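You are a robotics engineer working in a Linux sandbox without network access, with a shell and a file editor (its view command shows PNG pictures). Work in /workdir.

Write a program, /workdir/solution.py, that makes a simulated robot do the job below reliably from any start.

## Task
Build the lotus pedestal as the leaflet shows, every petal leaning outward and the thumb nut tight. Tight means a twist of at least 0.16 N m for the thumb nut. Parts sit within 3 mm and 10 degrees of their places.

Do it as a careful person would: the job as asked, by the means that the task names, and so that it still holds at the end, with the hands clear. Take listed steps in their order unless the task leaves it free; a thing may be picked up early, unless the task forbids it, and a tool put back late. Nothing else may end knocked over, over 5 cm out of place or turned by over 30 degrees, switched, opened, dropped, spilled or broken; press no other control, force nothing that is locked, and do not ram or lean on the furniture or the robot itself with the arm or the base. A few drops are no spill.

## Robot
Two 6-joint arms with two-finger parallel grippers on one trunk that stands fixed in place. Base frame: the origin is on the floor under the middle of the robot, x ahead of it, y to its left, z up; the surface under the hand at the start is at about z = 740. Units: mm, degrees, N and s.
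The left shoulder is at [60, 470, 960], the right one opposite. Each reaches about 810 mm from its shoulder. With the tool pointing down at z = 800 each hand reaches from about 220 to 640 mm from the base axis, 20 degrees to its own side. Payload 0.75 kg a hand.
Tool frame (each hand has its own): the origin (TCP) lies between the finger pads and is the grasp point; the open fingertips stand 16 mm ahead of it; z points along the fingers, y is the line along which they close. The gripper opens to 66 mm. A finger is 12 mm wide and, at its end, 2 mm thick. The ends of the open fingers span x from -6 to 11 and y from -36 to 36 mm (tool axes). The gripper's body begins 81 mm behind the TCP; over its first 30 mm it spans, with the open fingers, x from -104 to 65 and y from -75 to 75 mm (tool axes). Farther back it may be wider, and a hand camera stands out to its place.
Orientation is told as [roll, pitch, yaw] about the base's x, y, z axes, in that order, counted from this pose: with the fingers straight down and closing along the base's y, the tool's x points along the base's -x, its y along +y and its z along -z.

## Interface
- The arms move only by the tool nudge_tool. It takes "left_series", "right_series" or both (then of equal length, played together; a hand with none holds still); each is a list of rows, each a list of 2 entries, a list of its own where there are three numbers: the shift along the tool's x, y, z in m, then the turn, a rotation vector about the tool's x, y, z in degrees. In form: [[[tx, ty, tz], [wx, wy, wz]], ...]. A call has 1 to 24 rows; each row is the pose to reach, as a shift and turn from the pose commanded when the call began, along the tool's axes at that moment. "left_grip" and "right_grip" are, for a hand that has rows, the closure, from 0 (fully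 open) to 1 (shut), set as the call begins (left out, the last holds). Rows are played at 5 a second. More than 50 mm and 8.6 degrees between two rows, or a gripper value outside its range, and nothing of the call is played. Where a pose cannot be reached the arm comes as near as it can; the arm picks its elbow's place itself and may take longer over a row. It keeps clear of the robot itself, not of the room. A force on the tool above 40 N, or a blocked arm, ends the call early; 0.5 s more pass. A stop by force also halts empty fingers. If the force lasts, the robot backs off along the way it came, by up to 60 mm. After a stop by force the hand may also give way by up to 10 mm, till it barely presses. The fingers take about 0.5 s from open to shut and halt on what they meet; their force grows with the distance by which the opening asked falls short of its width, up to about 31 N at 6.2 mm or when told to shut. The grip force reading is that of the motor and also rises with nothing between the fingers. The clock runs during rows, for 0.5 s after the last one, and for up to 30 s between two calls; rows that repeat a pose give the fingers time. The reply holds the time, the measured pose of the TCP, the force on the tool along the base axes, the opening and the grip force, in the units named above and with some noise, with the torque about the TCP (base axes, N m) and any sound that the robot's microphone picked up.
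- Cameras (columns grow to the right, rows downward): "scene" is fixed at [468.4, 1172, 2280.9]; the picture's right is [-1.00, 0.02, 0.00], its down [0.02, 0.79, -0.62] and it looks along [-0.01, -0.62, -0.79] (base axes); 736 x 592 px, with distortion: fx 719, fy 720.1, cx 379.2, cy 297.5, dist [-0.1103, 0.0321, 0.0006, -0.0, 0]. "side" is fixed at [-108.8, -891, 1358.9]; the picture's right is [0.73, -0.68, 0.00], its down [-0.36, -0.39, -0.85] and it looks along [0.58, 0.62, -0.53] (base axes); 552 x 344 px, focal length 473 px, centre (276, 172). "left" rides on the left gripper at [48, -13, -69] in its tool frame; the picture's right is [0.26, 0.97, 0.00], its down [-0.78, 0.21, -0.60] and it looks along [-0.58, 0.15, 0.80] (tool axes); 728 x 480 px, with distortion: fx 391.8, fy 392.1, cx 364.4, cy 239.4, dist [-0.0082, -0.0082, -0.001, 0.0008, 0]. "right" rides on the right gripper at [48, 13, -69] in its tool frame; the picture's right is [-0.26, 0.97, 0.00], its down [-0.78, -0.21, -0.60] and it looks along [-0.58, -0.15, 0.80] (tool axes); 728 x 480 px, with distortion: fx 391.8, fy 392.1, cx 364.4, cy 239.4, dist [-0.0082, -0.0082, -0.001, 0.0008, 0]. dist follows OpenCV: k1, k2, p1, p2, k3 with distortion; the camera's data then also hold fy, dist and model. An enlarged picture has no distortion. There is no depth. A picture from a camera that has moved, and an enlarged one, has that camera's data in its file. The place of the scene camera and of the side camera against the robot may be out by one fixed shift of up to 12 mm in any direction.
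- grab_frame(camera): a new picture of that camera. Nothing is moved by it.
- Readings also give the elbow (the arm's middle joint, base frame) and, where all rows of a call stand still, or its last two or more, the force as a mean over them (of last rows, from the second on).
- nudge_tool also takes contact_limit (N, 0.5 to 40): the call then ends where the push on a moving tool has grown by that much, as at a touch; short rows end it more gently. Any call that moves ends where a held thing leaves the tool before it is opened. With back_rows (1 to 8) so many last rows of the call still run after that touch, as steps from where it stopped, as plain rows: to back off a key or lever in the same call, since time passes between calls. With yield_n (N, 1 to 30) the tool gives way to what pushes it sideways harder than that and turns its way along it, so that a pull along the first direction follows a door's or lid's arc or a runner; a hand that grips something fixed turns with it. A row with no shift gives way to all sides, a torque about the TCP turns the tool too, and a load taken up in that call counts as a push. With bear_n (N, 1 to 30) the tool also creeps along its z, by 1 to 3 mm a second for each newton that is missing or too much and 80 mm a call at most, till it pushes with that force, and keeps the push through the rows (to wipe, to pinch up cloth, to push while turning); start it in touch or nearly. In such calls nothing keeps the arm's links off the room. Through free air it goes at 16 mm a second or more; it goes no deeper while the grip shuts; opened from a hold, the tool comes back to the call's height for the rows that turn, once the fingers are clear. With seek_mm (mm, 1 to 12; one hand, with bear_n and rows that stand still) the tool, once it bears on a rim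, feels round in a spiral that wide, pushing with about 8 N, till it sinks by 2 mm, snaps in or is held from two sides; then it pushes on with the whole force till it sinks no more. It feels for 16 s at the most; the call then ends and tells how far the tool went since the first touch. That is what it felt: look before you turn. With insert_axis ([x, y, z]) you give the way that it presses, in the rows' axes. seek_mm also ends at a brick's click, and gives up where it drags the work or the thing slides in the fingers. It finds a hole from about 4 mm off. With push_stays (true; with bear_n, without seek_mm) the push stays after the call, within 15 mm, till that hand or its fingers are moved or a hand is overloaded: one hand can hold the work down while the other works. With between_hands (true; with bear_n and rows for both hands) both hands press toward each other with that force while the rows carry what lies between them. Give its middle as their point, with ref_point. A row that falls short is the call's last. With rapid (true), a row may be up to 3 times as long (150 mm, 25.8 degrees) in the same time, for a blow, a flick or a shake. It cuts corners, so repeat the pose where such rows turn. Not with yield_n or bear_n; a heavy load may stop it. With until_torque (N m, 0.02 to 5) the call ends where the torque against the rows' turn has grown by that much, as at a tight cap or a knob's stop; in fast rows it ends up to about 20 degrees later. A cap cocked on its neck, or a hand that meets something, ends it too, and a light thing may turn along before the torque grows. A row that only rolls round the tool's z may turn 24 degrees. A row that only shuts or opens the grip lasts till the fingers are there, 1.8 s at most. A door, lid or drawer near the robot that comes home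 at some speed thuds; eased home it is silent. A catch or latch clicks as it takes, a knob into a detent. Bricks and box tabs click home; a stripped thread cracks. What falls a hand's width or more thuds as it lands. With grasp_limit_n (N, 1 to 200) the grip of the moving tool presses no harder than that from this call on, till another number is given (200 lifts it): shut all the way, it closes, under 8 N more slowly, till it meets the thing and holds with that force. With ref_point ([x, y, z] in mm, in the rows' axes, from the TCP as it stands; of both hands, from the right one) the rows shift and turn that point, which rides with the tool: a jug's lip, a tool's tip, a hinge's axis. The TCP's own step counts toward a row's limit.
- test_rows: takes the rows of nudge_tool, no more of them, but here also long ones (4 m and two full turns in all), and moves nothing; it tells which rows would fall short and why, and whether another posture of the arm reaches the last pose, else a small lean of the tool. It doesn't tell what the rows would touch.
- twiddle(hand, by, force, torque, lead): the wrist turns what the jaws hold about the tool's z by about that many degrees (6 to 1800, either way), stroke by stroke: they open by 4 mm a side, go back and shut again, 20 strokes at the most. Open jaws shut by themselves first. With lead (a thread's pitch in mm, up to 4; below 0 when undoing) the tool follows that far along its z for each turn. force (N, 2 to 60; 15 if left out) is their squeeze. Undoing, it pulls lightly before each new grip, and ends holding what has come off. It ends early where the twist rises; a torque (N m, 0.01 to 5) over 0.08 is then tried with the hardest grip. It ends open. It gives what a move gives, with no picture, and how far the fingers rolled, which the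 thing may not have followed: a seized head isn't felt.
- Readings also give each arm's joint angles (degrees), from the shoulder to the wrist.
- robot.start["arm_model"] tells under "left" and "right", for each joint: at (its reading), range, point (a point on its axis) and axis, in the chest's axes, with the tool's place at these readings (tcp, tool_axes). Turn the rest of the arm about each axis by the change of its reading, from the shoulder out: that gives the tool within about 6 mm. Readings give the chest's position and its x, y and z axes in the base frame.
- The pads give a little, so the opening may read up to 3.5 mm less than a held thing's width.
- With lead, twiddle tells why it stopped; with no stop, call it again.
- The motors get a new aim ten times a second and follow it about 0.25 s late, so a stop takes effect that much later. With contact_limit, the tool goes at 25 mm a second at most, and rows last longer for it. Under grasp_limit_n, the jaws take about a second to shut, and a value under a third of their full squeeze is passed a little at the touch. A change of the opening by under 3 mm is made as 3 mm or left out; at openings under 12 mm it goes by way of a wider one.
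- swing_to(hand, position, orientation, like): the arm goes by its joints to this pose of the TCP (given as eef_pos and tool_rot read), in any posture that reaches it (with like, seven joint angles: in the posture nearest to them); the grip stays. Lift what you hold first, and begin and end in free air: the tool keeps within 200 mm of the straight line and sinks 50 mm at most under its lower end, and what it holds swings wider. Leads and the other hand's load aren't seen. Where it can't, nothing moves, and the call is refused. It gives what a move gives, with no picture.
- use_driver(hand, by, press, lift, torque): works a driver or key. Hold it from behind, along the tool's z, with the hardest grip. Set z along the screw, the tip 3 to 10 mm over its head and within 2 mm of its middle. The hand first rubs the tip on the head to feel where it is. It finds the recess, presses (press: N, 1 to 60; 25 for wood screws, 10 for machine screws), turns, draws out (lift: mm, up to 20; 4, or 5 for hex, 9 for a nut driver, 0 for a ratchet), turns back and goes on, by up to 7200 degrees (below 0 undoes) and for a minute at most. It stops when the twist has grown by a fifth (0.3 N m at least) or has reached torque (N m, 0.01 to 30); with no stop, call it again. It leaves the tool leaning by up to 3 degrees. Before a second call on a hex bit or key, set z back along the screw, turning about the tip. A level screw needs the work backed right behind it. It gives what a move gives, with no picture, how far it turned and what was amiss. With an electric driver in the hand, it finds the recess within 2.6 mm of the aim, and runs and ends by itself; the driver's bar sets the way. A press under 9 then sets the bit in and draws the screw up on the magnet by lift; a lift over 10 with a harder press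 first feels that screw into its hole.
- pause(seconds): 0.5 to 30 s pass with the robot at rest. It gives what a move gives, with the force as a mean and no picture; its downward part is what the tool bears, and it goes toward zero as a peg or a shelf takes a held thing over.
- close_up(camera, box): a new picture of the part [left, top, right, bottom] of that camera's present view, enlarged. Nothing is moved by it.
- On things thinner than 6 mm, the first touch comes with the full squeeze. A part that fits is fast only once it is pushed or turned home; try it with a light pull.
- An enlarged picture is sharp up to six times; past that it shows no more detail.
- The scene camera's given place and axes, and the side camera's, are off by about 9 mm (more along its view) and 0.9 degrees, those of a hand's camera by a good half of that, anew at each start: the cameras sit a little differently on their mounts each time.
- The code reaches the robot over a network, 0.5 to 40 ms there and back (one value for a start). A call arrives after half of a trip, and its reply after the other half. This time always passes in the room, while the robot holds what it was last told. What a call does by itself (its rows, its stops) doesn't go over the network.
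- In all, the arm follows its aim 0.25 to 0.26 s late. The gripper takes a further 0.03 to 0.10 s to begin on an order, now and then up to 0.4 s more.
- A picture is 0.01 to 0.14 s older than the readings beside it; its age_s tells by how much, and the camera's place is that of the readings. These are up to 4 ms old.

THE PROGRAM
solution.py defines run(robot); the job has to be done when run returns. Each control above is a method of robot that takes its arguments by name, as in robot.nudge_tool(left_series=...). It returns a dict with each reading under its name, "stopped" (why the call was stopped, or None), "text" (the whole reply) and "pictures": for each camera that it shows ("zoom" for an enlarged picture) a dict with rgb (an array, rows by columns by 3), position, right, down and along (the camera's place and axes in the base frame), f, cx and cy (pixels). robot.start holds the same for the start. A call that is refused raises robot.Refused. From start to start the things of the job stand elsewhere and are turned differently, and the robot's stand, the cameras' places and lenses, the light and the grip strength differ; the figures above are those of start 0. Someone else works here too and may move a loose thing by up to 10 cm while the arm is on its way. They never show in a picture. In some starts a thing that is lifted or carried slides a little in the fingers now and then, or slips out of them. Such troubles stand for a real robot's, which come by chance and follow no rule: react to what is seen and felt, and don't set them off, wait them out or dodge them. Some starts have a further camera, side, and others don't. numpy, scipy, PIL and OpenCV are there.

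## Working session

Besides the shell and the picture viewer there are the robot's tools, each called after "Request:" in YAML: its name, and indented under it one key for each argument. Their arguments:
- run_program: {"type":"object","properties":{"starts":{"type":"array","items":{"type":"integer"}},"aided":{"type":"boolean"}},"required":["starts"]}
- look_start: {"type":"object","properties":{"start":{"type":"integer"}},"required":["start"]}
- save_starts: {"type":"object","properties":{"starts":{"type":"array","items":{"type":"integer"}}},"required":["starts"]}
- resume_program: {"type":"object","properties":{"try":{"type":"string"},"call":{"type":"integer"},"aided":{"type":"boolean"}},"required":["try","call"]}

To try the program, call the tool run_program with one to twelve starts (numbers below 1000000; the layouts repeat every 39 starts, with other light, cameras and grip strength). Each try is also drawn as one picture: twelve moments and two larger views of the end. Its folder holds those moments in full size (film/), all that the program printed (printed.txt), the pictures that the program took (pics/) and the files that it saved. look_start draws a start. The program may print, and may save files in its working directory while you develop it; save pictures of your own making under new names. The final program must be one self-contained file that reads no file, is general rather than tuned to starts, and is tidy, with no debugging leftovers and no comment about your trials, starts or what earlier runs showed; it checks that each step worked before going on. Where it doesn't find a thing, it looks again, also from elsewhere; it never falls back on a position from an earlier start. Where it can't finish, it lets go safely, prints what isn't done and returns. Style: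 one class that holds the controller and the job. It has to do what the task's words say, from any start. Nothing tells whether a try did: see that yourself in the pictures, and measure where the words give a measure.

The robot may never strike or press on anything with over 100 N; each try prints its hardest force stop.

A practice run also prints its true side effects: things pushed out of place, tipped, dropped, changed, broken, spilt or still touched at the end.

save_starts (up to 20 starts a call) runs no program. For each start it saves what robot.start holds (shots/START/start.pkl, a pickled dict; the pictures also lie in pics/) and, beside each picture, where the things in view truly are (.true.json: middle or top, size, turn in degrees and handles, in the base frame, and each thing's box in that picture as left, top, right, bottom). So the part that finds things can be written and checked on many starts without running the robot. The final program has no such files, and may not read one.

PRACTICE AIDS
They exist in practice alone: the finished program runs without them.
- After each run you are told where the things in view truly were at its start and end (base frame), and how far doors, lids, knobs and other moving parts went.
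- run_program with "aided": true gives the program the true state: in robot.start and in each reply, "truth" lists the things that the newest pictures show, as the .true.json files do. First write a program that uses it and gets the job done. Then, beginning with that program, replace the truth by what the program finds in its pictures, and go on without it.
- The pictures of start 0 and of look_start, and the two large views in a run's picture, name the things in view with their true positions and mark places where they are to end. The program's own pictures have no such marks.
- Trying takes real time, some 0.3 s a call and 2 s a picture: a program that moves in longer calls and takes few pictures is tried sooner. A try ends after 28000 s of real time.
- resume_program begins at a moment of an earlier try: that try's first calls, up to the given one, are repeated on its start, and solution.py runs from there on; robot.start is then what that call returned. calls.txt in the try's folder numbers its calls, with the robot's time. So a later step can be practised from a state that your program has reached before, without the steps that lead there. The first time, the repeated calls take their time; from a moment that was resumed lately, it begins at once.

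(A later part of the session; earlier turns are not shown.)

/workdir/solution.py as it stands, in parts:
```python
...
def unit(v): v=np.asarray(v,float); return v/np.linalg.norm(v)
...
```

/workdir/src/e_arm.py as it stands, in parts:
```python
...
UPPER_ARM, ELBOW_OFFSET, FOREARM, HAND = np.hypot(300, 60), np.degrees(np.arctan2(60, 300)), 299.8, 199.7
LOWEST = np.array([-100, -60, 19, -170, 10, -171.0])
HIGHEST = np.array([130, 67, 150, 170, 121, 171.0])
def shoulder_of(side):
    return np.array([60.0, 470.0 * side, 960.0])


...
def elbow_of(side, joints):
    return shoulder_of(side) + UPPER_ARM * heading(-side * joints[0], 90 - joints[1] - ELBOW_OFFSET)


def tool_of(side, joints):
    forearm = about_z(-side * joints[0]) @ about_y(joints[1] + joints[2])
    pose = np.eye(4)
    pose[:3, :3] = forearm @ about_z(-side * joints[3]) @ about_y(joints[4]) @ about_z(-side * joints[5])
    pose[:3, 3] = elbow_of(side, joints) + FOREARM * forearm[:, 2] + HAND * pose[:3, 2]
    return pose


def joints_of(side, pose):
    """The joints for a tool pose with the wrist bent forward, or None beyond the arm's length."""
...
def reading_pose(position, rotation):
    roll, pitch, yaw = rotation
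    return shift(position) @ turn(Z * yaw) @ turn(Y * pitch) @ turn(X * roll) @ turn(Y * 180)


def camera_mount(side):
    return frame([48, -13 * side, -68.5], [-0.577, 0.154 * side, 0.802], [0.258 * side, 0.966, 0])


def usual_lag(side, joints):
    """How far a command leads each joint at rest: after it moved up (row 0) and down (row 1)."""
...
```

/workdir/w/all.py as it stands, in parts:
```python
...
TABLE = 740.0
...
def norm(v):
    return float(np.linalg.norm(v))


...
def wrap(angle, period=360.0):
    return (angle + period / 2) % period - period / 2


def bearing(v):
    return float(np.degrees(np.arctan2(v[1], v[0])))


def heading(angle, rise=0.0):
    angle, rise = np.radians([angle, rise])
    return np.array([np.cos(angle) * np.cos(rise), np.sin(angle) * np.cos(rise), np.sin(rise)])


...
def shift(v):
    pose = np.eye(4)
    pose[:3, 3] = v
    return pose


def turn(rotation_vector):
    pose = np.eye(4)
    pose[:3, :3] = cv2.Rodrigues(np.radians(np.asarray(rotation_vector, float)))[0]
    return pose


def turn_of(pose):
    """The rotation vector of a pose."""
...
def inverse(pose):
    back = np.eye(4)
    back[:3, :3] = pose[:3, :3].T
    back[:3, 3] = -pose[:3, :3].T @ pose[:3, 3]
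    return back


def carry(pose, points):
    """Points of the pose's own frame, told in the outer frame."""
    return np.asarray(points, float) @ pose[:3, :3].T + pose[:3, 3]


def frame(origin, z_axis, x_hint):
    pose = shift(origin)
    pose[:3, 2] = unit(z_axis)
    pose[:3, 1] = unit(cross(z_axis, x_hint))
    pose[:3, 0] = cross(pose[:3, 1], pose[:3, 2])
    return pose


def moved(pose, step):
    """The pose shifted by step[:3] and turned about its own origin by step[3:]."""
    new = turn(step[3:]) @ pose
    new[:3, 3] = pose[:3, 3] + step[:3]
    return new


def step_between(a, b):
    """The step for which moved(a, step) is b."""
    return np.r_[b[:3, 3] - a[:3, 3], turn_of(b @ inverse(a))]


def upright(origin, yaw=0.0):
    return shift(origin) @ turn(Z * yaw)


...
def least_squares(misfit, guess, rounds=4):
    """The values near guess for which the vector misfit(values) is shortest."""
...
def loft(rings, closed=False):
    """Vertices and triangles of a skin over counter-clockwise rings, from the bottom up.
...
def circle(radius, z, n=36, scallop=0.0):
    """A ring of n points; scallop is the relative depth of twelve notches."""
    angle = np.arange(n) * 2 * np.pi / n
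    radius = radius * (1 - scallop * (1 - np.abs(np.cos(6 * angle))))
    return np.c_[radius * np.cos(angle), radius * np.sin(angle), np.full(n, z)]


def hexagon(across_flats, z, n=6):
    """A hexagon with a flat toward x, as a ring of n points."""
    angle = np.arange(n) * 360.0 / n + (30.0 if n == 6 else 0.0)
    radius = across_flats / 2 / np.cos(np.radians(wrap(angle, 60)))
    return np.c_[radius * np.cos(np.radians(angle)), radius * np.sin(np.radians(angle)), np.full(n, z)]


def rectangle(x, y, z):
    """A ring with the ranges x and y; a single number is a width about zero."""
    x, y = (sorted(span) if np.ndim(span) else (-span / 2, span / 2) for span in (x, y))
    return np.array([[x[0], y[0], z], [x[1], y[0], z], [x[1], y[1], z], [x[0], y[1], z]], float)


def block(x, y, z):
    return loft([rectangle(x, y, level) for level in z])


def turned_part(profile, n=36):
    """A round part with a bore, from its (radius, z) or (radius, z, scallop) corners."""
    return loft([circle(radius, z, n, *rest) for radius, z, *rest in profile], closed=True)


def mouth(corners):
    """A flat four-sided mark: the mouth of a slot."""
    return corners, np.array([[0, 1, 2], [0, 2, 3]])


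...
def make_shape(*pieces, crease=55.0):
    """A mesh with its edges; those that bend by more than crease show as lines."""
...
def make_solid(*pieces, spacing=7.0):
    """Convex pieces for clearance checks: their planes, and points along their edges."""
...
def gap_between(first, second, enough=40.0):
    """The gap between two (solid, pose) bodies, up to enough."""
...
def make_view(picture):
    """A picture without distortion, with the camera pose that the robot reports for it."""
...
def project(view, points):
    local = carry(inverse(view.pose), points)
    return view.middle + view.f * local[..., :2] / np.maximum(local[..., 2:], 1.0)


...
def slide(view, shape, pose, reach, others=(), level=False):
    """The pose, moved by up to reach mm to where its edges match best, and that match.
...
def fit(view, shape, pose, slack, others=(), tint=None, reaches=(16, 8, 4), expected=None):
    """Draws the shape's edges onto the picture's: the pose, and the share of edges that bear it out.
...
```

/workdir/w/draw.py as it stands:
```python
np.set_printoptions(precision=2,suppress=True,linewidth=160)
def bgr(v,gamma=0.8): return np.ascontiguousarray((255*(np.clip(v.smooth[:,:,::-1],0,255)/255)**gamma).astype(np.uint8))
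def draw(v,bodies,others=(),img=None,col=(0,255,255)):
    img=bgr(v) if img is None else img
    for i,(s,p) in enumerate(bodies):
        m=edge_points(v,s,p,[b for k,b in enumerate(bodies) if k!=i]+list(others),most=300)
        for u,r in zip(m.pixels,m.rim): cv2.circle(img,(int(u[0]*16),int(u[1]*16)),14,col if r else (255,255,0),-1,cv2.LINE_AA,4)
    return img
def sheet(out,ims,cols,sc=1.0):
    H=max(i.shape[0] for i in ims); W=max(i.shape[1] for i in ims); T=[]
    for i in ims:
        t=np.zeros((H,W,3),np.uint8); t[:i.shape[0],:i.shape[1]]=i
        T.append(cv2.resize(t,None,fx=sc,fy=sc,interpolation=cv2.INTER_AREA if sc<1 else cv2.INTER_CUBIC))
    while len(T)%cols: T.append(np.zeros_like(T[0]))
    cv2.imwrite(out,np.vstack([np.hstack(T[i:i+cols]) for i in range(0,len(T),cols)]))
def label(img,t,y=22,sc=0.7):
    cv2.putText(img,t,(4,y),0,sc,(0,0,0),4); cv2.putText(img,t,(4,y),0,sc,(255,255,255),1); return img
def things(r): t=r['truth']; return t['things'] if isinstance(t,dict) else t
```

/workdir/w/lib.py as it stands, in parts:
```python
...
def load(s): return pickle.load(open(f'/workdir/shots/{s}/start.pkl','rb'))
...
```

```bash
cd /workdir && sed -i 's/^UPPER_ARM, ELBOW_OFFSET, FOREARM, HAND = .*/UPPER_ARM, ELBOW_OFFSET, FOREARM, HAND = 305.9, 11.24, 300.0, 199.9/' src/e_arm.py && cat > src/c_parts.py <<'E'
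# ---------------------------------------------------------------- the parts

def redness(colours):
    return np.clip((colours[..., 0] / (colours[..., 1] + 4) - 1.15) / 0.25, 0, 1)


def warmth(colours):
    """Pale wood and brass: warmer than the green table, yet not red."""
    red, green, blue = np.moveaxis(colours + 4, -1, 0)
    return (np.clip((red / green - 0.93) / 0.08, 0, 1) * np.clip((1.9 - red / green) / 0.3, 0, 1)
            * np.clip((red / blue - 0.95) / 0.15, 0, 1))


def not_green(colours):
    return np.clip(((colours[..., 0] + 4) / (colours[..., 1] + 4) - 0.9) / 0.1, 0, 1)


def prism(radius, low, high):
    return loft([circle(radius, low, 12), circle(radius, high, 12)])


def make_base():
    post = loft([hexagon(16, 26), hexagon(16, 183), hexagon(8, 191.5)])
    foot = loft([hexagon(149, 0), hexagon(149, 10.5), hexagon(124.4, 10.5), hexagon(124.4, 26)])
    stud = loft([circle(3, 191.5, 12), circle(3, 208, 12), circle(2, 209, 12)])
    return Record(name="base", shape=make_shape(foot, post, stud), tint=not_green, period=60,
                  solid=make_solid(loft([hexagon(149, 0), hexagon(149, 10.5), hexagon(124.4, 26)]), post,
                                   prism(3, 191, 209)))


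def make_round(name, side, tint, mesh, hull, grip, period=0):
    """hull lists (radius, top) steps from the bottom up; grip is the (width, height) for the jaws."""
    lows = [0] + [top for _, top in hull]
    return Record(name=name, side=side, tint=tint, shape=make_shape(*mesh, crease=62), period=period,
                  solid=make_solid(*[prism(radius, low, top) for (radius, top), low in zip(hull, lows)]),
                  radius=max(radius for radius, _ in hull), height=lows[-1], grip=grip)


def make_ring(name, side, tint, radius, hub, height, slot_radius, slot_width, slot_yaw):
    """A petal ring; its x is toward a flat of its bore, and a slot's x points outward."""
    slots = [turn(Z * (slot_yaw + 60 * k)) @ shift([slot_radius, 0, 14]) for k in range(6)]
    body = loft([circle(radius, 0), circle(radius, 14), circle(hub, 14), circle(hub, height),
                 hexagon(16.6, height, 36), hexagon(16.6, 0, 36)], closed=True)
    mouths = [mouth(carry(slot, rectangle(6.5, slot_width, 0.02))) for slot in slots]
    ring = make_round(name, side, tint, [body, *mouths], [(radius, 14), (hub, height)], (2 * hub, height - 7), 60)
    ring.slots = slots
    return ring


def make_petal(name, side, tint, ring, lean, length, tenon, offset, half_widths, keel):
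    """Its origin is under its shoulder, z is along its tenon and it leans toward x.

    In the blade's frame z runs to the tip, x out of the back, and the origin is where it is widest.
    """
    stations = np.array([-0.02, 0.1, 0.2, 0.31, 0.42, 0.54, 0.66, 0.78, 0.89, 1.0]) * length
    depths = 1.2 + keel * np.array([0.12, 0.62, 0.82, 0.95, 1.0, 0.96, 0.82, 0.6, 0.32, 0.0])
    blade = shift(Z * 4.3) @ turn(Y * lean) @ shift([offset, 0, stations[4]])
    rings = []
    for z, width, depth in zip(stations - stations[4], half_widths, depths):
        hollow, flank = 0.35 * (depth - 1.2) - 1.2, depth - 0.3 * (depth - 1.2)
        rings.append(carry(blade, [[-1.2, width, z], [hollow, 0, z], [-1.2, -width, z], [1.2, -width, z],
                                   [flank, -width / 2, z], [depth, 0, z], [flank, width / 2, z], [1.2, width, z]]))
    shoulder = block(8.2, tenon + 5, (0, 4.3))
    peg = loft([rectangle(3.4, tenon - 2.4, -10.5), rectangle(5.8, tenon, -8.1), rectangle(5.8, tenon, 0)])
    return Record(name=name, side=side, tint=tint, ring=ring, lean=lean, blade=blade, width=2 * max(half_widths),
                  shape=make_shape(loft(rings), shoulder, peg), solid=make_solid(loft(rings), shoulder, peg))


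BASE = make_base()
SKIRT = make_round("petal skirt", 1, redness, [turned_part(
    [(56, 0, 0.11), (56, 3, 0.11), (42, 15, 0.11), (28, 18.5, 0.11), (24, 18.5), (24, 30), (9.6, 30), (9.6, 0)], 72)],
    [(56, 9), (48, 19), (24, 30)], (48, 25), 30)
BEAD = make_round("ribbed bead", 1, not_green, [turned_part(
    [(18, 0), (25, 4.6), (26.7, 11), (25, 17.4), (18, 22), (9.6, 22), (9.6, 0)])], [(27, 22)], (53, 11))
PLATE = make_round("flower plate", -1, warmth, [turned_part(
    [(45, 0, 0.13), (45, 5, 0.13), (20, 5), (20, 17), (9.6, 17), (9.6, 0)], 72)], [(45, 5), (20, 17)], (40, 12), 30)
WIDE_RING = make_ring("wide petal ring", -1, redness, 46, 17, 28, 36, 13.6, 0)
NARROW_RING = make_ring("narrow petal ring", 1, warmth, 30, 14, 26, 23, 11.6, 30)
COLLAR = make_round("stamen collar", -1, warmth, [turned_part(
    [(16.8, 0), (16.8, 10.5), (13, 12), (9.6, 12), (9.6, 0)])], [(17, 12)], (34, 7))
POD = make_round("seed pod", -1, redness, [turned_part(
    [(16.5, 0), (22.5, 8.5), (27.5, 21), (29, 29), (29, 32), (9.6, 32), (9.6, 0)])], [(23, 9), (29, 32)], (58, 27))
NUT = make_round("thumb nut", -1, warmth, [turned_part(
    [(13, 0), (13, 10), (3, 10), (3, 0)])], [(13, 10)], (26, 6))
LARGE_PETAL = make_petal("large petal", 1, redness, WIDE_RING, 33.0, 64.8, 12.9, 2.85,
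                         [9.2, 18.1, 23.1, 26.1, 27.3, 26.7, 23.4, 16.8, 8.5, 0.6], 6.2)
SMALL_PETAL = make_petal("small petal", -1, warmth, NARROW_RING, 29.5, 53.0, 10.9, 3.2,
                         [6.8, 12.0, 15.1, 17.0, 17.9, 17.4, 15.3, 11.1, 5.6, 0.5], 4.2)


def make_finger(sign, margin=0.0):
    """The finger on the side of sign * y, with its tip's inner face at y = 0."""
    sections = [(-81, -18, 20, 4, 24), (-62, -26, 28, 4, 24), (-47, -25, 33, 3.5, 23), (-33, -18, 22, 3, 17),
                (16, -1, 11, 0, 2.3)]
    return loft([rectangle((x0 - margin, x1 + margin), (sign * (y0 - margin), sign * (y1 + margin)),
                           z + margin * (z > 0)) for z, x0, x1, y0, y1 in sections])


def make_palm(side):
    return [block((-22, 30), 150, (-110, -81)), block((-34, 24), 54, (-215, -110)),
            block((-108, -34), 46, (-148, -105)), block((20, 68), (-28 * side, 2 * side), (-98, -66))]


FINGER_COVERS = {sign: make_shape(make_finger(sign, 1.5)) for sign in (1, -1)}
FINGER_SOLIDS = {sign: make_solid(make_finger(sign), spacing=6) for sign in (1, -1)}
PALM_COVERS = {side: make_shape(*make_palm(side)) for side in (1, -1)}
PALM_SOLIDS = {side: make_solid(*make_palm(side), spacing=16) for side in (1, -1)}
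FOREARM_SOLID = make_solid(block(64, 70, (-30, 330)), spacing=25)


E
cat > src/f_control.py <<'E'
# ---------------------------------------------------------------- the robot at work

class LotusBuilder:
    """Drives both arms, keeps track of what is on the table, and builds the pedestal."""

    def __init__(self, robot):
        self.robot = robot
        self.arms = {side: Record(name=name, side=side, offsets=np.zeros(6), mount=np.eye(4), way=np.zeros(6, int),
                                  learnt_lag=np.zeros((2, 6)), lens=robot.start["pictures"][name], load=None)
                     for name, side in (("left", 1), ("right", -1))}
        self.things = []
        self.fixtures = []
        self.base = None
        self.take_in(robot.start)
        for arm in self.arms.values():
            self.lose_aim(arm)

    # ------------------------------------------------------------ readings

    def take_in(self, reply):
        """Keeps the readings; the tool's pose refines the coarser joint angles."""
        for arm in self.arms.values():
            joints = np.delete(np.array(reply[f"{arm.name}_joint angles"], float), 2)
            pose = reading_pose(reply[f"{arm.name}_eef_pos"], reply[f"{arm.name}_tool_rot"])
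            arm.read = least_squares(lambda q: np.r_[step_between(pose, tool_of(arm.side, q)), 2 * (q - joints)],
                                     joints, rounds=1)
            arm.width = reply[f"{arm.name}_width"]
            arm.force = np.array(reply[f"{arm.name}_ft_force"])
        return reply

    def joints(self, arm):
        return arm.read + arm.offsets

    def tool(self, arm):
        return tool_of(arm.side, self.joints(arm))

    def other(self, arm):
        return self.arms[-arm.side]

    def reach(self, arm, pose):
        """The joints that truly put the tool at the pose, or None."""
        joints = joints_of(arm.side, pose)
        if joints is None or (joints - arm.offsets < LOWEST).any() or (joints - arm.offsets > HIGHEST).any():
            return None
        return joints

    # ------------------------------------------------------------ moving

    def lag(self, arm, read, way):
        return (usual_lag(arm.side, read) + arm.learnt_lag)[way, np.arange(6)]

    def lose_aim(self, arm):
        """After a stop, the commanded joints can only be guessed."""
        arm.aim = arm.read + usual_lag(arm.side, arm.read).mean(0)
        arm.anchored = False

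    def anchor(self, arm):
        """Makes the commanded joints known again, by a swing to where the arm is."""
        pose = tool_of(arm.side, arm.aim)
        r = (pose @ turn(Y * 180))[:3, :3]
        rotation = [bearing([r[2, 2], r[2, 1]]), -float(np.degrees(np.arcsin(r[2, 0]))), bearing(r[:2, 0])]
        try:
            self.take_in(self.robot.swing_to(hand=arm.name, position=pose[:3, 3].tolist(), orientation=rotation,
                                             like=np.insert(arm.aim, 2, 0).tolist()))
            arm.anchored = True
        except self.robot.Refused:
            pass

    def play(self, aims, **options):
        """Plays rows of commanded joints, given for each side; False if the robot stopped short."""
        count = max(len(rows) for rows in aims.values())
        for first in range(0, count, 22):
            for side, rows in aims.items():
                arm = self.arms[side]
                back = inverse(tool_of(side, arm.aim))
                chunk = [rows[min(k, len(rows) - 1)] for k in range(first, min(first + 22, count))]
                steps = [back @ tool_of(side, joints) for joints in chunk]
                options[f"{arm.name}_series"] = [[(s[:3, 3] / 1000).tolist(), turn_of(s).tolist()] for s in steps]
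                arm.aim = chunk[-1]
            if self.take_in(self.robot.nudge_tool(**options))["stopped"]:
                for side in aims:
                    self.lose_aim(self.arms[side])
                return False
        return True

    def rows_for(self, arm, route, pace):
        """Commanded joints along a route of true joints, at up to pace mm a row, leading each joint's friction."""
        route = np.array([arm.read] + [joints - arm.offsets for joints in route])
        dense = np.vstack([route[:1]] + [np.linspace(a, b, 2 + int(np.abs(b - a).max() / 3))[1:]
                                         for a, b in zip(route, route[1:])])
        poses = [tool_of(arm.side, joints) for joints in dense]
        steps = np.array([step_between(a, b) for a, b in zip(poses, poses[1:])])
        effort = np.maximum(np.linalg.norm(steps[:, :3], axis=1), 5.7 * np.linalg.norm(steps[:, 3:], axis=1))
        effort = np.r_[0, np.cumsum(np.maximum(effort, 3 * np.abs(np.diff(dense, axis=0)).max(1)) + 1e-6)]
        shares = np.r_[0.4, np.ones(int(max(effort[-1] / pace + 0.3, 0))), 0.3] if effort[-1] > 3 else np.ones(1)
        marks = np.cumsum(shares) / shares.sum() * effort[-1]
        rows, before, aim = [], arm.read, arm.aim
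        for joints in np.array([np.interp(marks, effort, column) for column in dense.T]).T:
            moving = np.abs(joints - before) > 0.02
            arm.way = np.where(moving, joints < before, arm.way)
            before = np.where(moving, joints, before)
            aim = np.where(moving, joints + self.lag(arm, joints, arm.way), aim)
            rows.append(aim)
        return self.within_limits(arm, rows)

    def within_limits(self, arm, rows):
        """The rows, with more between those that lie too far apart."""
        checked = [arm.aim]
        for joints in rows:
            step = step_between(tool_of(arm.side, checked[-1]), tool_of(arm.side, joints))
            parts = int(max(norm(step[:3]) / 48.5, norm(step[3:]) / 8.2)) + 1
            checked += list(np.linspace(checked[-1], joints, parts + 1)[1:])
        return checked[1:]

    def follow(self, routes, pace=42.0, free=True, **options):
        """Moves arms along routes of true joints; in free air, it learns how far each joint trails."""
        before = {side: self.arms[side].read for side in routes}
        done = self.play({side: self.rows_for(self.arms[side], route, pace) for side, route in routes.items()},
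                         **options)
        for side in routes if done and free else ():
            arm = self.arms[side]
            surprise = np.clip(arm.aim - arm.read - self.lag(arm, arm.read, arm.way), -0.6, 0.6)
            went = (arm.read - before[side]) * (1 - 2 * arm.way) > 0.25
            arm.learnt_lag[arm.way, np.arange(6)] += 0.4 * surprise * went
        return done

    def line(self, arm, start, end):
        """Joints along the straight line between two tool poses, or None if it leaves the arm's reach."""
        step = step_between(start, end)
        parts = np.linspace(0, 1, 2 + int(max(norm(step[:3]) / 12, norm(step[3:]) / 5)))[1:]
        route = [self.reach(arm, moved(start, step * part)) for part in parts]
        if any(joints is None for joints in route) or (len(route) > 1 and np.abs(np.diff(route, axis=0)).max() > 40):
            return None
        return route

    def glide(self, arm, pose, pace=25.0, free=True, **options):
        """Moves the tool straight to the pose."""
        route = self.line(arm, self.tool(arm), pose)
        return route is not None and self.follow({arm.side: route}, pace, free, **options)

    def settle(self, arm, pose, point=(5, 0, 12), tolerance=0.7, tries=4):
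        """Creeps until a point of the tool is where the pose puts it; tells how far off it stays."""
        goal = joints_of(arm.side, pose)
        for remaining in range(tries, -1, -1):
            here = carry(self.tool(arm), point)
            miss = norm(here - carry(pose, point))
            if miss < tolerance or not remaining or goal is None:
                return miss
            error = goal - self.joints(arm)
            effect = [norm(carry(tool_of(arm.side, self.joints(arm) + step), point) - here) for step in np.diag(error)]
            moving = (np.array(effect) > tolerance / 2.5) | (np.abs(error) > 0.5)
            way = np.where(moving, error < 0, arm.way)
            turned_back = arm.read + error + 0.8 * self.lag(arm, arm.read, way) + 0.2 * (arm.aim - arm.read)
            aim = np.where(way != arm.way, turned_back, arm.aim + error * moving)
            arm.way = way
            self.play({arm.side: self.within_limits(arm, [aim])})

    def grip(self, arm, width, force=200):
        """Opens or shuts the jaws to a width; tells the width that they reached."""
        closure = float(np.clip(1 - width / 66, 0, 1))
        self.play({arm.side: [arm.aim]}, grasp_limit_n=force, **{f"{arm.name}_grip": closure})
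        return arm.width

    # ------------------------------------------------------------ keeping clear

    def hand_bodies(self, side, pose, width):
        return [(PALM_SOLIDS[side], pose)] + [(FINGER_SOLIDS[sign], pose @ shift(Y * sign * width / 2))
                                              for sign in (1, -1)]

    def arm_bodies(self, arm, joints, width=None):
        pose = tool_of(arm.side, joints)
        elbow = elbow_of(arm.side, joints)
        bodies = self.hand_bodies(arm.side, pose, arm.width if width is None else width)
        bodies.append((FOREARM_SOLID, frame(elbow, pose[:3, 3] - HAND * pose[:3, 2] - elbow, Z)))
        if arm.load:
            bodies.append((arm.load.kind.solid, pose @ arm.load.hold))
        return bodies

    def obstacles(self, arm=None, spare=()):
        """All but the table that is in an arm's way, leaving out the spared things."""
        bodies = self.fixtures + [(thing.kind.solid, thing.pose) for thing in self.things
                                  if not any(thing is other for other in spare)]
        return bodies + (self.arm_bodies(self.other(arm), self.joints(self.other(arm))) if arm else [])

    def clearance(self, bodies, obstacles, enough=30.0, table=True):
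        gap = enough
        for body in bodies:
            if table:
                gap = min(gap, (body[0].dots @ body[1][2, :3]).min() + body[1][2, 3] - TABLE)
            for obstacle in obstacles:
                gap = gap_between(body, obstacle, gap) if gap > 0 else gap
        return gap

    def route_is_clear(self, arm, route, obstacles, ends):
        """Whether a route keeps a margin, which may shrink toward the gaps at its two ends."""
        dense = np.vstack([route[:1]] + [np.linspace(a, b, 2 + int(np.abs((b - a) * [1, 1, 1, 0.5, 0.5, 0.3]).max() / 2.5))[1:]
                                         for a, b in zip(route, route[1:])])
        places = np.array([carry(tool_of(arm.side, joints), [[0, 0, 0], [0, 75, -90]]) for joints in dense])
        gone = np.r_[0, np.cumsum(np.linalg.norm(np.diff(places, axis=0), axis=2).max(1))]
        margins = np.minimum(22, np.minimum(ends[0] + 0.15 * gone, ends[1] + 0.15 * (gone[-1] - gone)) - 3)
        order = np.argsort((np.arange(len(dense)) * 0.618) % 1)
        return all(self.clearance(self.arm_bodies(arm, dense[k]), obstacles, max(margins[k], 0) + 1) >= margins[k]
                   for k in order)

    def route_to(self, arm, goal):
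        """A clear route of joints to the goal: direct, or by way of higher poses. None if there is none."""
        start, obstacles = self.joints(arm), self.obstacles(arm)
        ends = [self.clearance(self.arm_bodies(arm, joints), obstacles) for joints in (start, goal)]

        def exits(joints):
            pose = tool_of(arm.side, joints)
            toward = unit((shoulder_of(arm.side) - pose[:3, 3]) * [1, 1, 0])
            ways = [-70 * pose[:3, 2], 60 * Z + 15 * toward, 140 * Z + 50 * toward, 230 * Z + 110 * toward]
            found = [self.reach(arm, shift(way) @ pose) for way in ways]
            return [[]] + [[via] for via in found if via is not None and np.abs(via - joints).max() < 100]

        middles = [[], [np.r_[(start + goal)[0] / 2, -10, 95, (start + goal)[3] / 2, 70, (start + goal)[5] / 2]],
                   [np.r_[start[0], -10, 95, start[3:]], np.r_[goal[0], -10, 95, goal[3:]]]]
        routes = [np.array([start, *out, *middle, *into, goal])
                  for out in exits(start) for middle in middles for into in exits(goal)]
        routes.sort(key=lambda route: np.abs(np.diff(route, axis=0) * [1, 1, 1, 0.6, 0.6, 0.6]).max(1).sum() + len(route))
        return next((route[1:] for route in routes if self.route_is_clear(arm, route, obstacles, ends)), None)

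    def travel(self, arm, pose, **options):
        """Takes the tool to the pose by a clear route."""
        goal = self.reach(arm, pose)
        route = None if goal is None else self.route_to(arm, goal)
        done = route is not None and self.follow({arm.side: route}, **options)
        if done and not arm.anchored and self.clearance(self.arm_bodies(arm, goal), self.obstacles(arm), 50) >= 50:
            self.anchor(arm)
        return done

    def park(self, arm):
        return self.travel(arm, frame([400, 400 * arm.side, 1020], -Z, heading(180 - 12 * arm.side)))

    # ------------------------------------------------------------ looking

    def place_view(self, view):
        """Gives a view its camera's true pose."""
        arm = self.arms[view.side]
        view.pose = (tool_of(arm.side, view.read + arm.offsets) @ inverse(tool_of(arm.side, view.read))
                     @ view.reported @ arm.mount)

    def covers(self, arm, pose=None, own=True):
        """The shapes of a hand that hide things from a camera."""
        pose = self.tool(arm) if pose is None else pose
        fingers = [(FINGER_COVERS[sign], pose @ shift(Y * sign * arm.width / 2)) for sign in (1, -1)]
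        return fingers if own else fingers + [(PALM_COVERS[arm.side], pose)]

    def camera(self, arm, pose=None):
        """The view that the hand's camera has from a tool pose, without a picture."""
        pose = self.tool(arm) if pose is None else pose
        return Record(pose=pose @ camera_mount(arm.side) @ arm.mount, f=arm.lens["f"],
                      middle=np.array([arm.lens["cx"], arm.lens["cy"]]), size=np.array(arm.lens["rgb"].shape[1::-1]),
                      covers=self.covers(arm, pose) + self.covers(self.other(arm), own=False))

    def look(self, arm, points=None, margin=8.0):
        """A picture from the hand's camera; given points, enlarged to them and margin mm around."""
        camera, box = self.camera(arm), None
        if points is not None:
            pixels = np.clip(project(camera, points), 0, camera.size)
            rim = margin * camera.f / norm(np.mean(points, axis=0) - camera.pose[:3, 3])
            share = max(((np.ptp(pixels, axis=0) + 2 * rim) / camera.size).max(), 0.2)
            if share < 0.85:
                half = camera.size * share / 2
                middle = np.clip((pixels.min(0) + pixels.max(0)) / 2, half, camera.size - half)
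                box = [int(edge) for edge in np.r_[middle - half, middle + half]]
        if box:
            view = make_view(self.robot.close_up(camera=arm.name, box=box)["pictures"]["zoom"])
        else:
            view = make_view(self.robot.grab_frame(camera=arm.name)["pictures"][arm.name])
        view.side, view.read, view.covers = arm.side, arm.read, camera.covers
        self.place_view(view)
        return view

    def looking_pose(self, arm, target, azimuth, rise, distance, roll=0.0, row=130):
        """The tool pose whose camera sees the target in that picture row, from that direction.

        Without roll, the camera is on top of the hand and the picture is level.
        """
        sight = -heading(azimuth, rise)
        camera = frame(target - distance * sight, sight, heading(azimuth + 90)) @ turn(Z * roll)
        tip = np.degrees(np.arctan((row - arm.lens["cy"]) / arm.lens["f"]))
        return camera @ turn(X * tip) @ inverse(camera_mount(arm.side) @ arm.mount)

    def azimuth_of(self, arm, point):
        """The direction in which the arm's shoulder lies from a point."""
        return bearing(shoulder_of(arm.side) - point)

E
cat > src/g_calib.py <<'E'
    # ------------------------------------------------------------ calibration

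    def search_base(self, view, guess=None):
        """The base in a view whose camera may be well off."""
        if guess is None:
            starts = [upright([x, y, TABLE], yaw) for x in (390, 470) for y in (-80, 0, 80) for yaw in range(0, 60, 10)]
        else:
            starts = [moved(guess, np.r_[0, 0, 0, tilt, yaw]) for yaw in (0, -5, 5)
                      for tilt in ((0, 0), (4, 0), (-4, 0), (0, 4), (0, -4))]
        slid = sorted((slide(view, BASE.shape, pose, 70, level=guess is None) for pose in starts), key=lambda s: -s[1])
        slack = [30, 30, 30, 5, 5, 6]
        fits = [fit(view, BASE.shape, pose, slack, tint=BASE.tint, reaches=(16, 12, 8, 4, 3)) for pose, _ in slid[:6]]
        return max(fits, key=lambda found: found.support * min(found.count, 150))

    def solve_calibration(self, sightings, guess):
        """Joint offsets and camera mounts that bring all sightings of the base to one upright pose."""
        doubt = np.array([1.5, 1, 1, 3.5, 3.5, 3.5, 4, 4, 4, 0.5, 0.5, 0.5] * 2)

        def misses(values):
            for arm, own in zip(self.arms.values(), values[3:].reshape(2, 12)):
                arm.offsets, arm.mount = own[:6], moved(np.eye(4), own[6:])
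            base, rows = upright([*values[:2], TABLE], values[2]), []
            for view, seen, weight in sightings:
                self.place_view(view)
                step = step_between(base, view.pose @ seen)
                step[5] = wrap(step[5], 60)
                rows.append(weight @ step)
            return np.array(rows)

        values = np.r_[guess[:2, 3], bearing(guess[:2, 0]), np.zeros(24)]
        trust = np.ones(len(sightings))
        for _ in range(3):
            values = least_squares(lambda v: np.r_[(misses(v) * trust[:, None]).ravel(), v[3:] / doubt], values, 1)
            sizes = np.linalg.norm(misses(values), axis=1)
            trust = 1 / np.sqrt(1 + (sizes / max(4, 2 * np.median(sizes))) ** 4)
        return upright([*values[:2], TABLE], values[2]), sizes

    def sight_base(self, arm, guess):
        """One sighting of the base for the calibration, or None."""
        view = self.look(arm)
        found = self.search_base(view, guess)
        if found.support < 0.6 and guess is not None:
            found = self.search_base(view)
        if found.support < 0.6 or found.count < 80:
            return None
        if guess is not None:
            found.pose = found.pose @ turn(Z * 60 * round(wrap(bearing(guess[:2, 0]) - bearing(found.pose[:2, 0])) / 60))
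        weight = np.linalg.inv(np.linalg.cholesky(found.spread + np.diag([0.4, 0.4, 0.4, 0.1, 0.1, 0.1]) ** 2))
        view.smooth = view.slopes = None
        return view, inverse(view.pose) @ found.pose, weight

    def calibrate(self):
        """Looks at the base from many postures, to learn where the hands and their cameras truly are."""
        for arm in self.arms.values():
            pose = self.tool(arm)
            self.glide(arm, shift(Z * max(1070 - pose[2, 3], 0)) @ pose)
            self.anchor(arm)
        self.fixtures = [(make_solid(block((520, 900), 900, (TABLE, 1010)), spacing=60), np.eye(4))]
        postures = [(0, 62, 370, 0), (-25, 72, 350, 65), (-20, 50, 350, 125), (20, 45, 430, 60), (30, 42, 340, -20),
                    (-15, 40, 420, -60), (20, 60, 350, -120), (0, 80, 370, -50)]
        sightings, guess = [], None
        for arm in self.arms.values():
            self.park(self.other(arm))
            for azimuth, rise, distance, roll in postures:
                target = np.array([420.0, 0, 810]) if guess is None else guess[:3, 3] + 75 * Z
                poses = (self.looking_pose(arm, target, self.azimuth_of(arm, target) + azimuth * arm.side, rise - less,
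                                           distance + 2 * less, roll * arm.side, 150) for less in (0, 8, 16))
                if any(self.travel(arm, pose) for pose in poses):
                    sighting = self.sight_base(arm, guess)
                    if sighting:
                        sightings.append(sighting)
                        first = sighting[0].pose @ sighting[1] if guess is None else guess
                        guess, sizes = self.solve_calibration(sightings, first)
                        self.things = [Record(kind=BASE, pose=guess)]
        self.base = self.things[0]
        return sizes

E
cat > w/tail.py <<'E'


# ======================= development harness
import pickle, time, sys, os, traceback
exec(open('/workdir/w/draw.py').read())
class Spy:
    def __init__(s,robot): s.r=robot; s.start=robot.start; s.Refused=robot.Refused; s.log=[]; s.n=0; s.last=robot.start; s.truth=robot.start.get('truth'); s.t0=time.time()
    def __getattr__(s,name):
        def call(**kw):
            s.n+=1; r=getattr(s.r,name)(**kw); e={k:v for k,v in r.items() if k not in('pictures','truth')}; e['call']=name; e['n']=s.n
            e['kw']={k:(v if 'series' not in k else len(v)) for k,v in kw.items()}; s.log.append(e)
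            if 'time_s' in r: s.last=r
            if 'truth' in r: s.truth=r['truth']
            if r.get('stopped'): note('STOPPED',name,r['stopped'])
            return r
        return call
LOG=open('log.txt','w'); SPY=None; VIEWS=[]
def note(*a):
    print(f"[{SPY.n} {SPY.last['time_s']:.0f}s]",*[np.round(x,2) if isinstance(x,(np.ndarray,float,np.floating)) else x for x in a],file=LOG,flush=True)
_look=LotusBuilder.look
def look(self,arm,*a,**k):
    v=_look(self,arm,*a,**k); v.n=SPY.n
    VIEWS.append(dict(n=SPY.n,side=arm.side,read=arm.read,pose=v.pose,reported=v.reported,f=v.f,middle=v.middle,tools={s:self.tool(x) for s,x in self.arms.items()},widths={s:x.width for s,x in self.arms.items()},truth=SPY.truth,tag=getattr(self,'tag',None)))
    return v
LotusBuilder.look=look
def snap(v,bodies,name):
    cv2.imwrite(f'd{v.n:04d}_{name}.jpg',label(draw(v,bodies),f'{v.n} {name}'),[1,85])
def run(robot):
    global SPY
    SPY=Spy(robot); b=LotusBuilder(SPY)
    try: experiment(b)
    except Exception: traceback.print_exc(file=sys.stdout); note(traceback.format_exc())
    pickle.dump(SPY.log,open('log.pkl','wb')); pickle.dump(dict(views=VIEWS,cal={s:(a.offsets,a.mount) for s,a in b.arms.items()}),open('views.pkl','wb'))
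    print('calls',SPY.n,'sim',SPY.last['time_s'],'real',round(time.time()-SPY.t0),'cpu',round(time.process_time()))
E
cat > w/build.sh <<'E'
#!/bin/bash
# build.sh experiment.py
cd /workdir; cat src/[a-z]_*.py w/tail.py $1 > solution.py; python3 -m py_compile solution.py
E
chmod +x w/build.sh
cat > w/x1.py <<'E'
def experiment(b):
    sizes=b.calibrate(); print(sizes, b.base.pose[:2,3],bearing(b.base.pose[:2,0])%60)
    for a in b.arms.values(): note(a.offsets,step_between(np.eye(4),a.mount),a.learnt_lag)
    rng=np.random.default_rng(1); L,R=b.arms[1],b.arms[-1]
    # survey pictures
    for a in (R,L):
        b.park(b.other(a))
        for tgt,rise,d in (([400,170],70,330),([600,200],55,380),([400,450],80,330),([620,480],60,380),([620,0],35,450),([300,0],60,400)):
            t=np.array([tgt[0],tgt[1]*a.side,TABLE]); b.tag='survey'
            ok=any(b.travel(a,b.looking_pose(a,t,b.azimuth_of(a,t),rise-k,d+3*k,r,190)) for k in (0,10,20) for r in (180,140,-140,0))
            note('survey',tgt,ok)
            if ok: b.look(a)
    b.park(L)
    # settle test
    for a in (L,R):
        P=frame([400,250*a.side,900],heading(-40*a.side,-60),-Z); b.travel(a,P)
        for k in range(8):
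            Q=shift(rng.normal(0,[2,2,2] if k%2 else [12,12,12]))@P; P=Q; b.glide(a,Q); m0=norm(step_between(b.tool(a),Q)[:3]); n=SPY.n
            m=b.settle(a,Q,tolerance=0.4,tries=5); note('settle',m0,m,SPY.n-n)
        b.park(a)
    # gripper pictures
    b.tag='gripper'; b.fixtures=[]
    for a in (L,R) if b.base.pose[0,3]<400 else ():
        o=b.other(a); b.park(o)
        for k,(rise,roll,w) in enumerate(((-70,0,66),(-70,90,66),(-70,180,20),(-70,-90,20),(-20,45,40),(-20,135,5))):
            P=frame([380,60*a.side,1010],heading(-50*a.side,rise),heading(-50*a.side+180,0))@turn(Z*(roll-90)*0.9)
            if not b.travel(a,P): note('no',k); continue
            b.grip(a,w); t=carry(P,[0,0,-60])
            if any(b.travel(o,b.looking_pose(o,t,b.azimuth_of(o,t)+d,r,300,ro,150)) for r in (10,25) for d in (0,-20,20) for ro in (0,180)):
                b.look(o,carry(b.tool(a),[[0,0,20],[0,0,-190],[-110,0,-130],[70,0,-80],[0,80,-90],[0,-80,-90]]))
            b.look(a)
        b.grip(a,66); b.park(a)
E
w/build.sh w/x1.py; python3 - <<'E'
exec(open('/workdir/w/dev.py').read())
print([ (k.name,len(k.solid.dots),len(k.solid.planes),len(k.shape.faces)) for k in (BASE,SKIRT,LARGE_PETAL,WIDE_RING)],len(FINGER_SOLIDS[1].dots),len(PALM_SOLIDS[1].dots))
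E
```

```text
[('base', 442, 42, 156), ('petal skirt', 300, 42, 1152), ('large petal', 144, 49, 200), ('wide petal ring', 168, 28, 444)] 121 180
```

Request:
run_program:
  starts: [3,36,5]
  aided: true

```text
start 3: the program ran to its end; ended at 271 s after 210 calls; force stops 0; side effects: none; picture: runs/010_start3/film.png
truly, at the start (base frame, mm): pedestal base middle [368.0, 69.0, 844.0], turned 72.0 degrees; petal skirt middle [313.0, 301.0, 755.0], turned 88.0 degrees; ribbed bead middle [308.0, 444.0, 751.0], turned -25.0 degrees; flower plate middle [418.0, -106.0, 748.0], turned -92.0 degrees; wide petal ring middle [440.0, -299.0, 754.0], turned 176.0 degrees; narrow petal ring middle [432.0, 412.0, 753.0], turned 162.0 degrees; stamen collar middle [317.0, -127.0, 746.0], turned -140.0 degrees; seed pod middle [449.0, -419.0, 757.0], turned 155.0 degrees; large petal middle [507.0, 534.0, 746.0], turned -11.0 degrees; large petal middle [397.0, 595.0, 746.0], turned 89.0 degrees; large petal middle [413.0, 269.0, 746.0], turned 105.0 degrees; large petal middle [665.0, 502.0, 746.0], turned -49.0 degrees; large petal middle [665.0, 390.0, 746.0], turned -133.0 degrees; large petal middle [594.0, 324.0, 781.0], turned 180.0 degrees; small petal middle [361.0, -202.0, 746.0], turned 155.0 degrees; small petal middle [321.0, -456.0, 746.0], turned -150.0 degrees
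truly, at the end (base frame, mm): pedestal base middle [368.0, 69.0, 844.0], turned 72.0 degrees; petal skirt middle [313.0, 301.0, 755.0], turned 88.0 degrees; ribbed bead middle [308.0, 444.0, 751.0], turned -25.0 degrees; flower plate middle [418.0, -106.0, 748.0], turned -92.0 degrees; wide petal ring middle [440.0, -299.0, 754.0], turned 176.0 degrees; narrow petal ring middle [432.0, 412.0, 753.0], turned 162.0 degrees; stamen collar middle [317.0, -127.0, 746.0], turned -140.0 degrees; seed pod middle [449.0, -419.0, 757.0], turned 155.0 degrees; large petal middle [507.0, 534.0, 746.0], turned -11.0 degrees; large petal middle [397.0, 595.0, 746.0], turned 89.0 degrees; large petal middle [413.0, 269.0, 746.0], turned 105.0 degrees; large petal middle [665.0, 502.0, 746.0], turned -49.0 degrees; large petal middle [665.0, 390.0, 746.0], turned -133.0 degrees; large petal middle [594.0, 324.0, 781.0], turned 180.0 degrees; small petal middle [361.0, -202.0, 746.0], turned 155.0 degrees; small petal middle [321.0, -456.0, 746.0], turned -150.0 degrees
[2.32 3.35 2.2  2.71 2.87 2.28 2.61 2.46 2.13 3.43 2.29 2.21 2.13] [361.33  68.58] 12.105167239918265
calls 210 sim 271.4 real 281 cpu 6

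start 36: the program ran to its end; ended at 178 s after 153 calls; force stops 0; side effects: none; picture: runs/010_start36/film.png
truly, at the start (base frame, mm): pedestal base middle [427.0, 26.0, 844.0], turned -175.0 degrees; petal skirt middle [443.0, 262.0, 755.0], turned -91.0 degrees; ribbed bead middle [307.0, 187.0, 751.0], turned -61.0 degrees; flower plate middle [481.0, -155.0, 748.0], turned 179.0 degrees; wide petal ring middle [348.0, -231.0, 754.0], turned 45.0 degrees; narrow petal ring middle [401.0, 402.0, 753.0], turned -47.0 degrees; stamen collar middle [397.0, -352.0, 746.0], turned -54.0 degrees; seed pod middle [650.0, -454.0, 757.0], turned 77.0 degrees; large petal middle [470.0, 465.0, 746.0], turned 168.0 degrees; large petal middle [658.0, 620.0, 746.0], turned 2.0 degrees; large petal middle [534.0, 324.0, 757.0], turned -24.0 degrees; large petal middle [375.0, 510.0, 746.0], turned -89.0 degrees; large petal middle [702.0, 486.0, 749.0], turned -127.0 degrees; large petal middle [719.0, 368.0, 746.0], turned 79.0 degrees; small petal middle [515.0, -255.0, 746.0], turned -75.0 degrees; small petal middle [485.0, -384.0, 746.0], turned 0.0 degrees
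truly, at the end (base frame, mm): pedestal base middle [427.0, 26.0, 844.0], turned -175.0 degrees; petal skirt middle [443.0, 262.0, 755.0], turned -91.0 degrees; ribbed bead middle [307.0, 187.0, 751.0], turned -61.0 degrees; flower plate middle [481.0, -155.0, 748.0], turned 179.0 degrees; wide petal ring middle [348.0, -231.0, 754.0], turned 45.0 degrees; narrow petal ring middle [401.0, 402.0, 753.0], turned -47.0 degrees; stamen collar middle [397.0, -352.0, 746.0], turned -54.0 degrees; seed pod middle [650.0, -454.0, 757.0], turned 77.0 degrees; large petal middle [470.0, 465.0, 746.0], turned 168.0 degrees; large petal middle [658.0, 620.0, 746.0], turned 2.0 degrees; large petal middle [534.0, 324.0, 757.0], turned -24.0 degrees; large petal middle [375.0, 510.0, 746.0], turned -89.0 degrees; large petal middle [702.0, 486.0, 749.0], turned -127.0 degrees; large petal middle [719.0, 368.0, 746.0], turned 79.0 degrees; small petal middle [515.0, -255.0, 746.0], turned -75.0 degrees; small petal middle [485.0, -384.0, 746.0], turned 0.0 degrees
[2.02 1.58 1.4  2.57 1.62 2.39 1.52 1.62 1.52 2.21 2.78 2.22 3.29] [430.3   29.63] 4.418496031022447
calls 153 sim 178.0 real 170 cpu 5

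start 5: the program ran to its end; ended at 179 s after 149 calls; force stops 0; side effects: none; picture: runs/010_start5/film.png
truly, at the start (base frame, mm): pedestal base middle [462.0, 65.0, 844.0], turned -110.0 degrees; petal skirt middle [456.0, 240.0, 755.0], turned -179.0 degrees; ribbed bead middle [702.0, 596.0, 751.0], turned 71.0 degrees; flower plate middle [519.0, -116.0, 748.0], turned -84.0 degrees; wide petal ring middle [507.0, -231.0, 754.0], turned -87.0 degrees; narrow petal ring middle [455.0, 404.0, 753.0], turned 10.0 degrees; stamen collar middle [383.0, -354.0, 746.0], turned -60.0 degrees; seed pod middle [474.0, -357.0, 757.0], turned -111.0 degrees; large petal middle [549.0, 450.0, 746.0], turned -128.0 degrees; large petal middle [427.0, 491.0, 746.0], turned -91.0 degrees; large petal middle [585.0, 327.0, 781.0], turned 174.0 degrees; large petal middle [733.0, 488.0, 746.0], turned -88.0 degrees; large petal middle [520.0, 561.0, 746.0], turned -74.0 degrees; large petal middle [780.0, 369.0, 774.0], turned 17.0 degrees; small petal middle [419.0, -93.0, 746.0], turned 130.0 degrees; small petal middle [770.0, -402.0, 746.0], turned 77.0 degrees
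truly, at the end (base frame, mm): pedestal base middle [462.0, 65.0, 844.0], turned -110.0 degrees; petal skirt middle [456.0, 240.0, 755.0], turned -179.0 degrees; ribbed bead middle [702.0, 596.0, 751.0], turned 71.0 degrees; flower plate middle [519.0, -116.0, 748.0], turned -84.0 degrees; wide petal ring middle [507.0, -231.0, 754.0], turned -87.0 degrees; narrow petal ring middle [455.0, 404.0, 753.0], turned 10.0 degrees; stamen collar middle [383.0, -354.0, 746.0], turned -60.0 degrees; seed pod middle [474.0, -357.0, 757.0], turned -111.0 degrees; large petal middle [549.0, 450.0, 746.0], turned -128.0 degrees; large petal middle [427.0, 491.0, 746.0], turned -91.0 degrees; large petal middle [585.0, 327.0, 781.0], turned 174.0 degrees; large petal middle [733.0, 488.0, 746.0], turned -88.0 degrees; large petal middle [520.0, 561.0, 746.0], turned -74.0 degrees; large petal middle [780.0, 369.0, 774.0], turned 17.0 degrees; small petal middle [419.0, -93.0, 746.0], turned 130.0 degrees; small petal middle [770.0, -402.0, 746.0], turned 77.0 degrees
[2.1  1.26 1.35 2.06 2.32 2.42 2.62 2.53 1.11 3.04 3.81 2.72 3.14] [463.82  57.76] 9.502142223217154
calls 149 sim 178.6 real 166 cpu 5
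```

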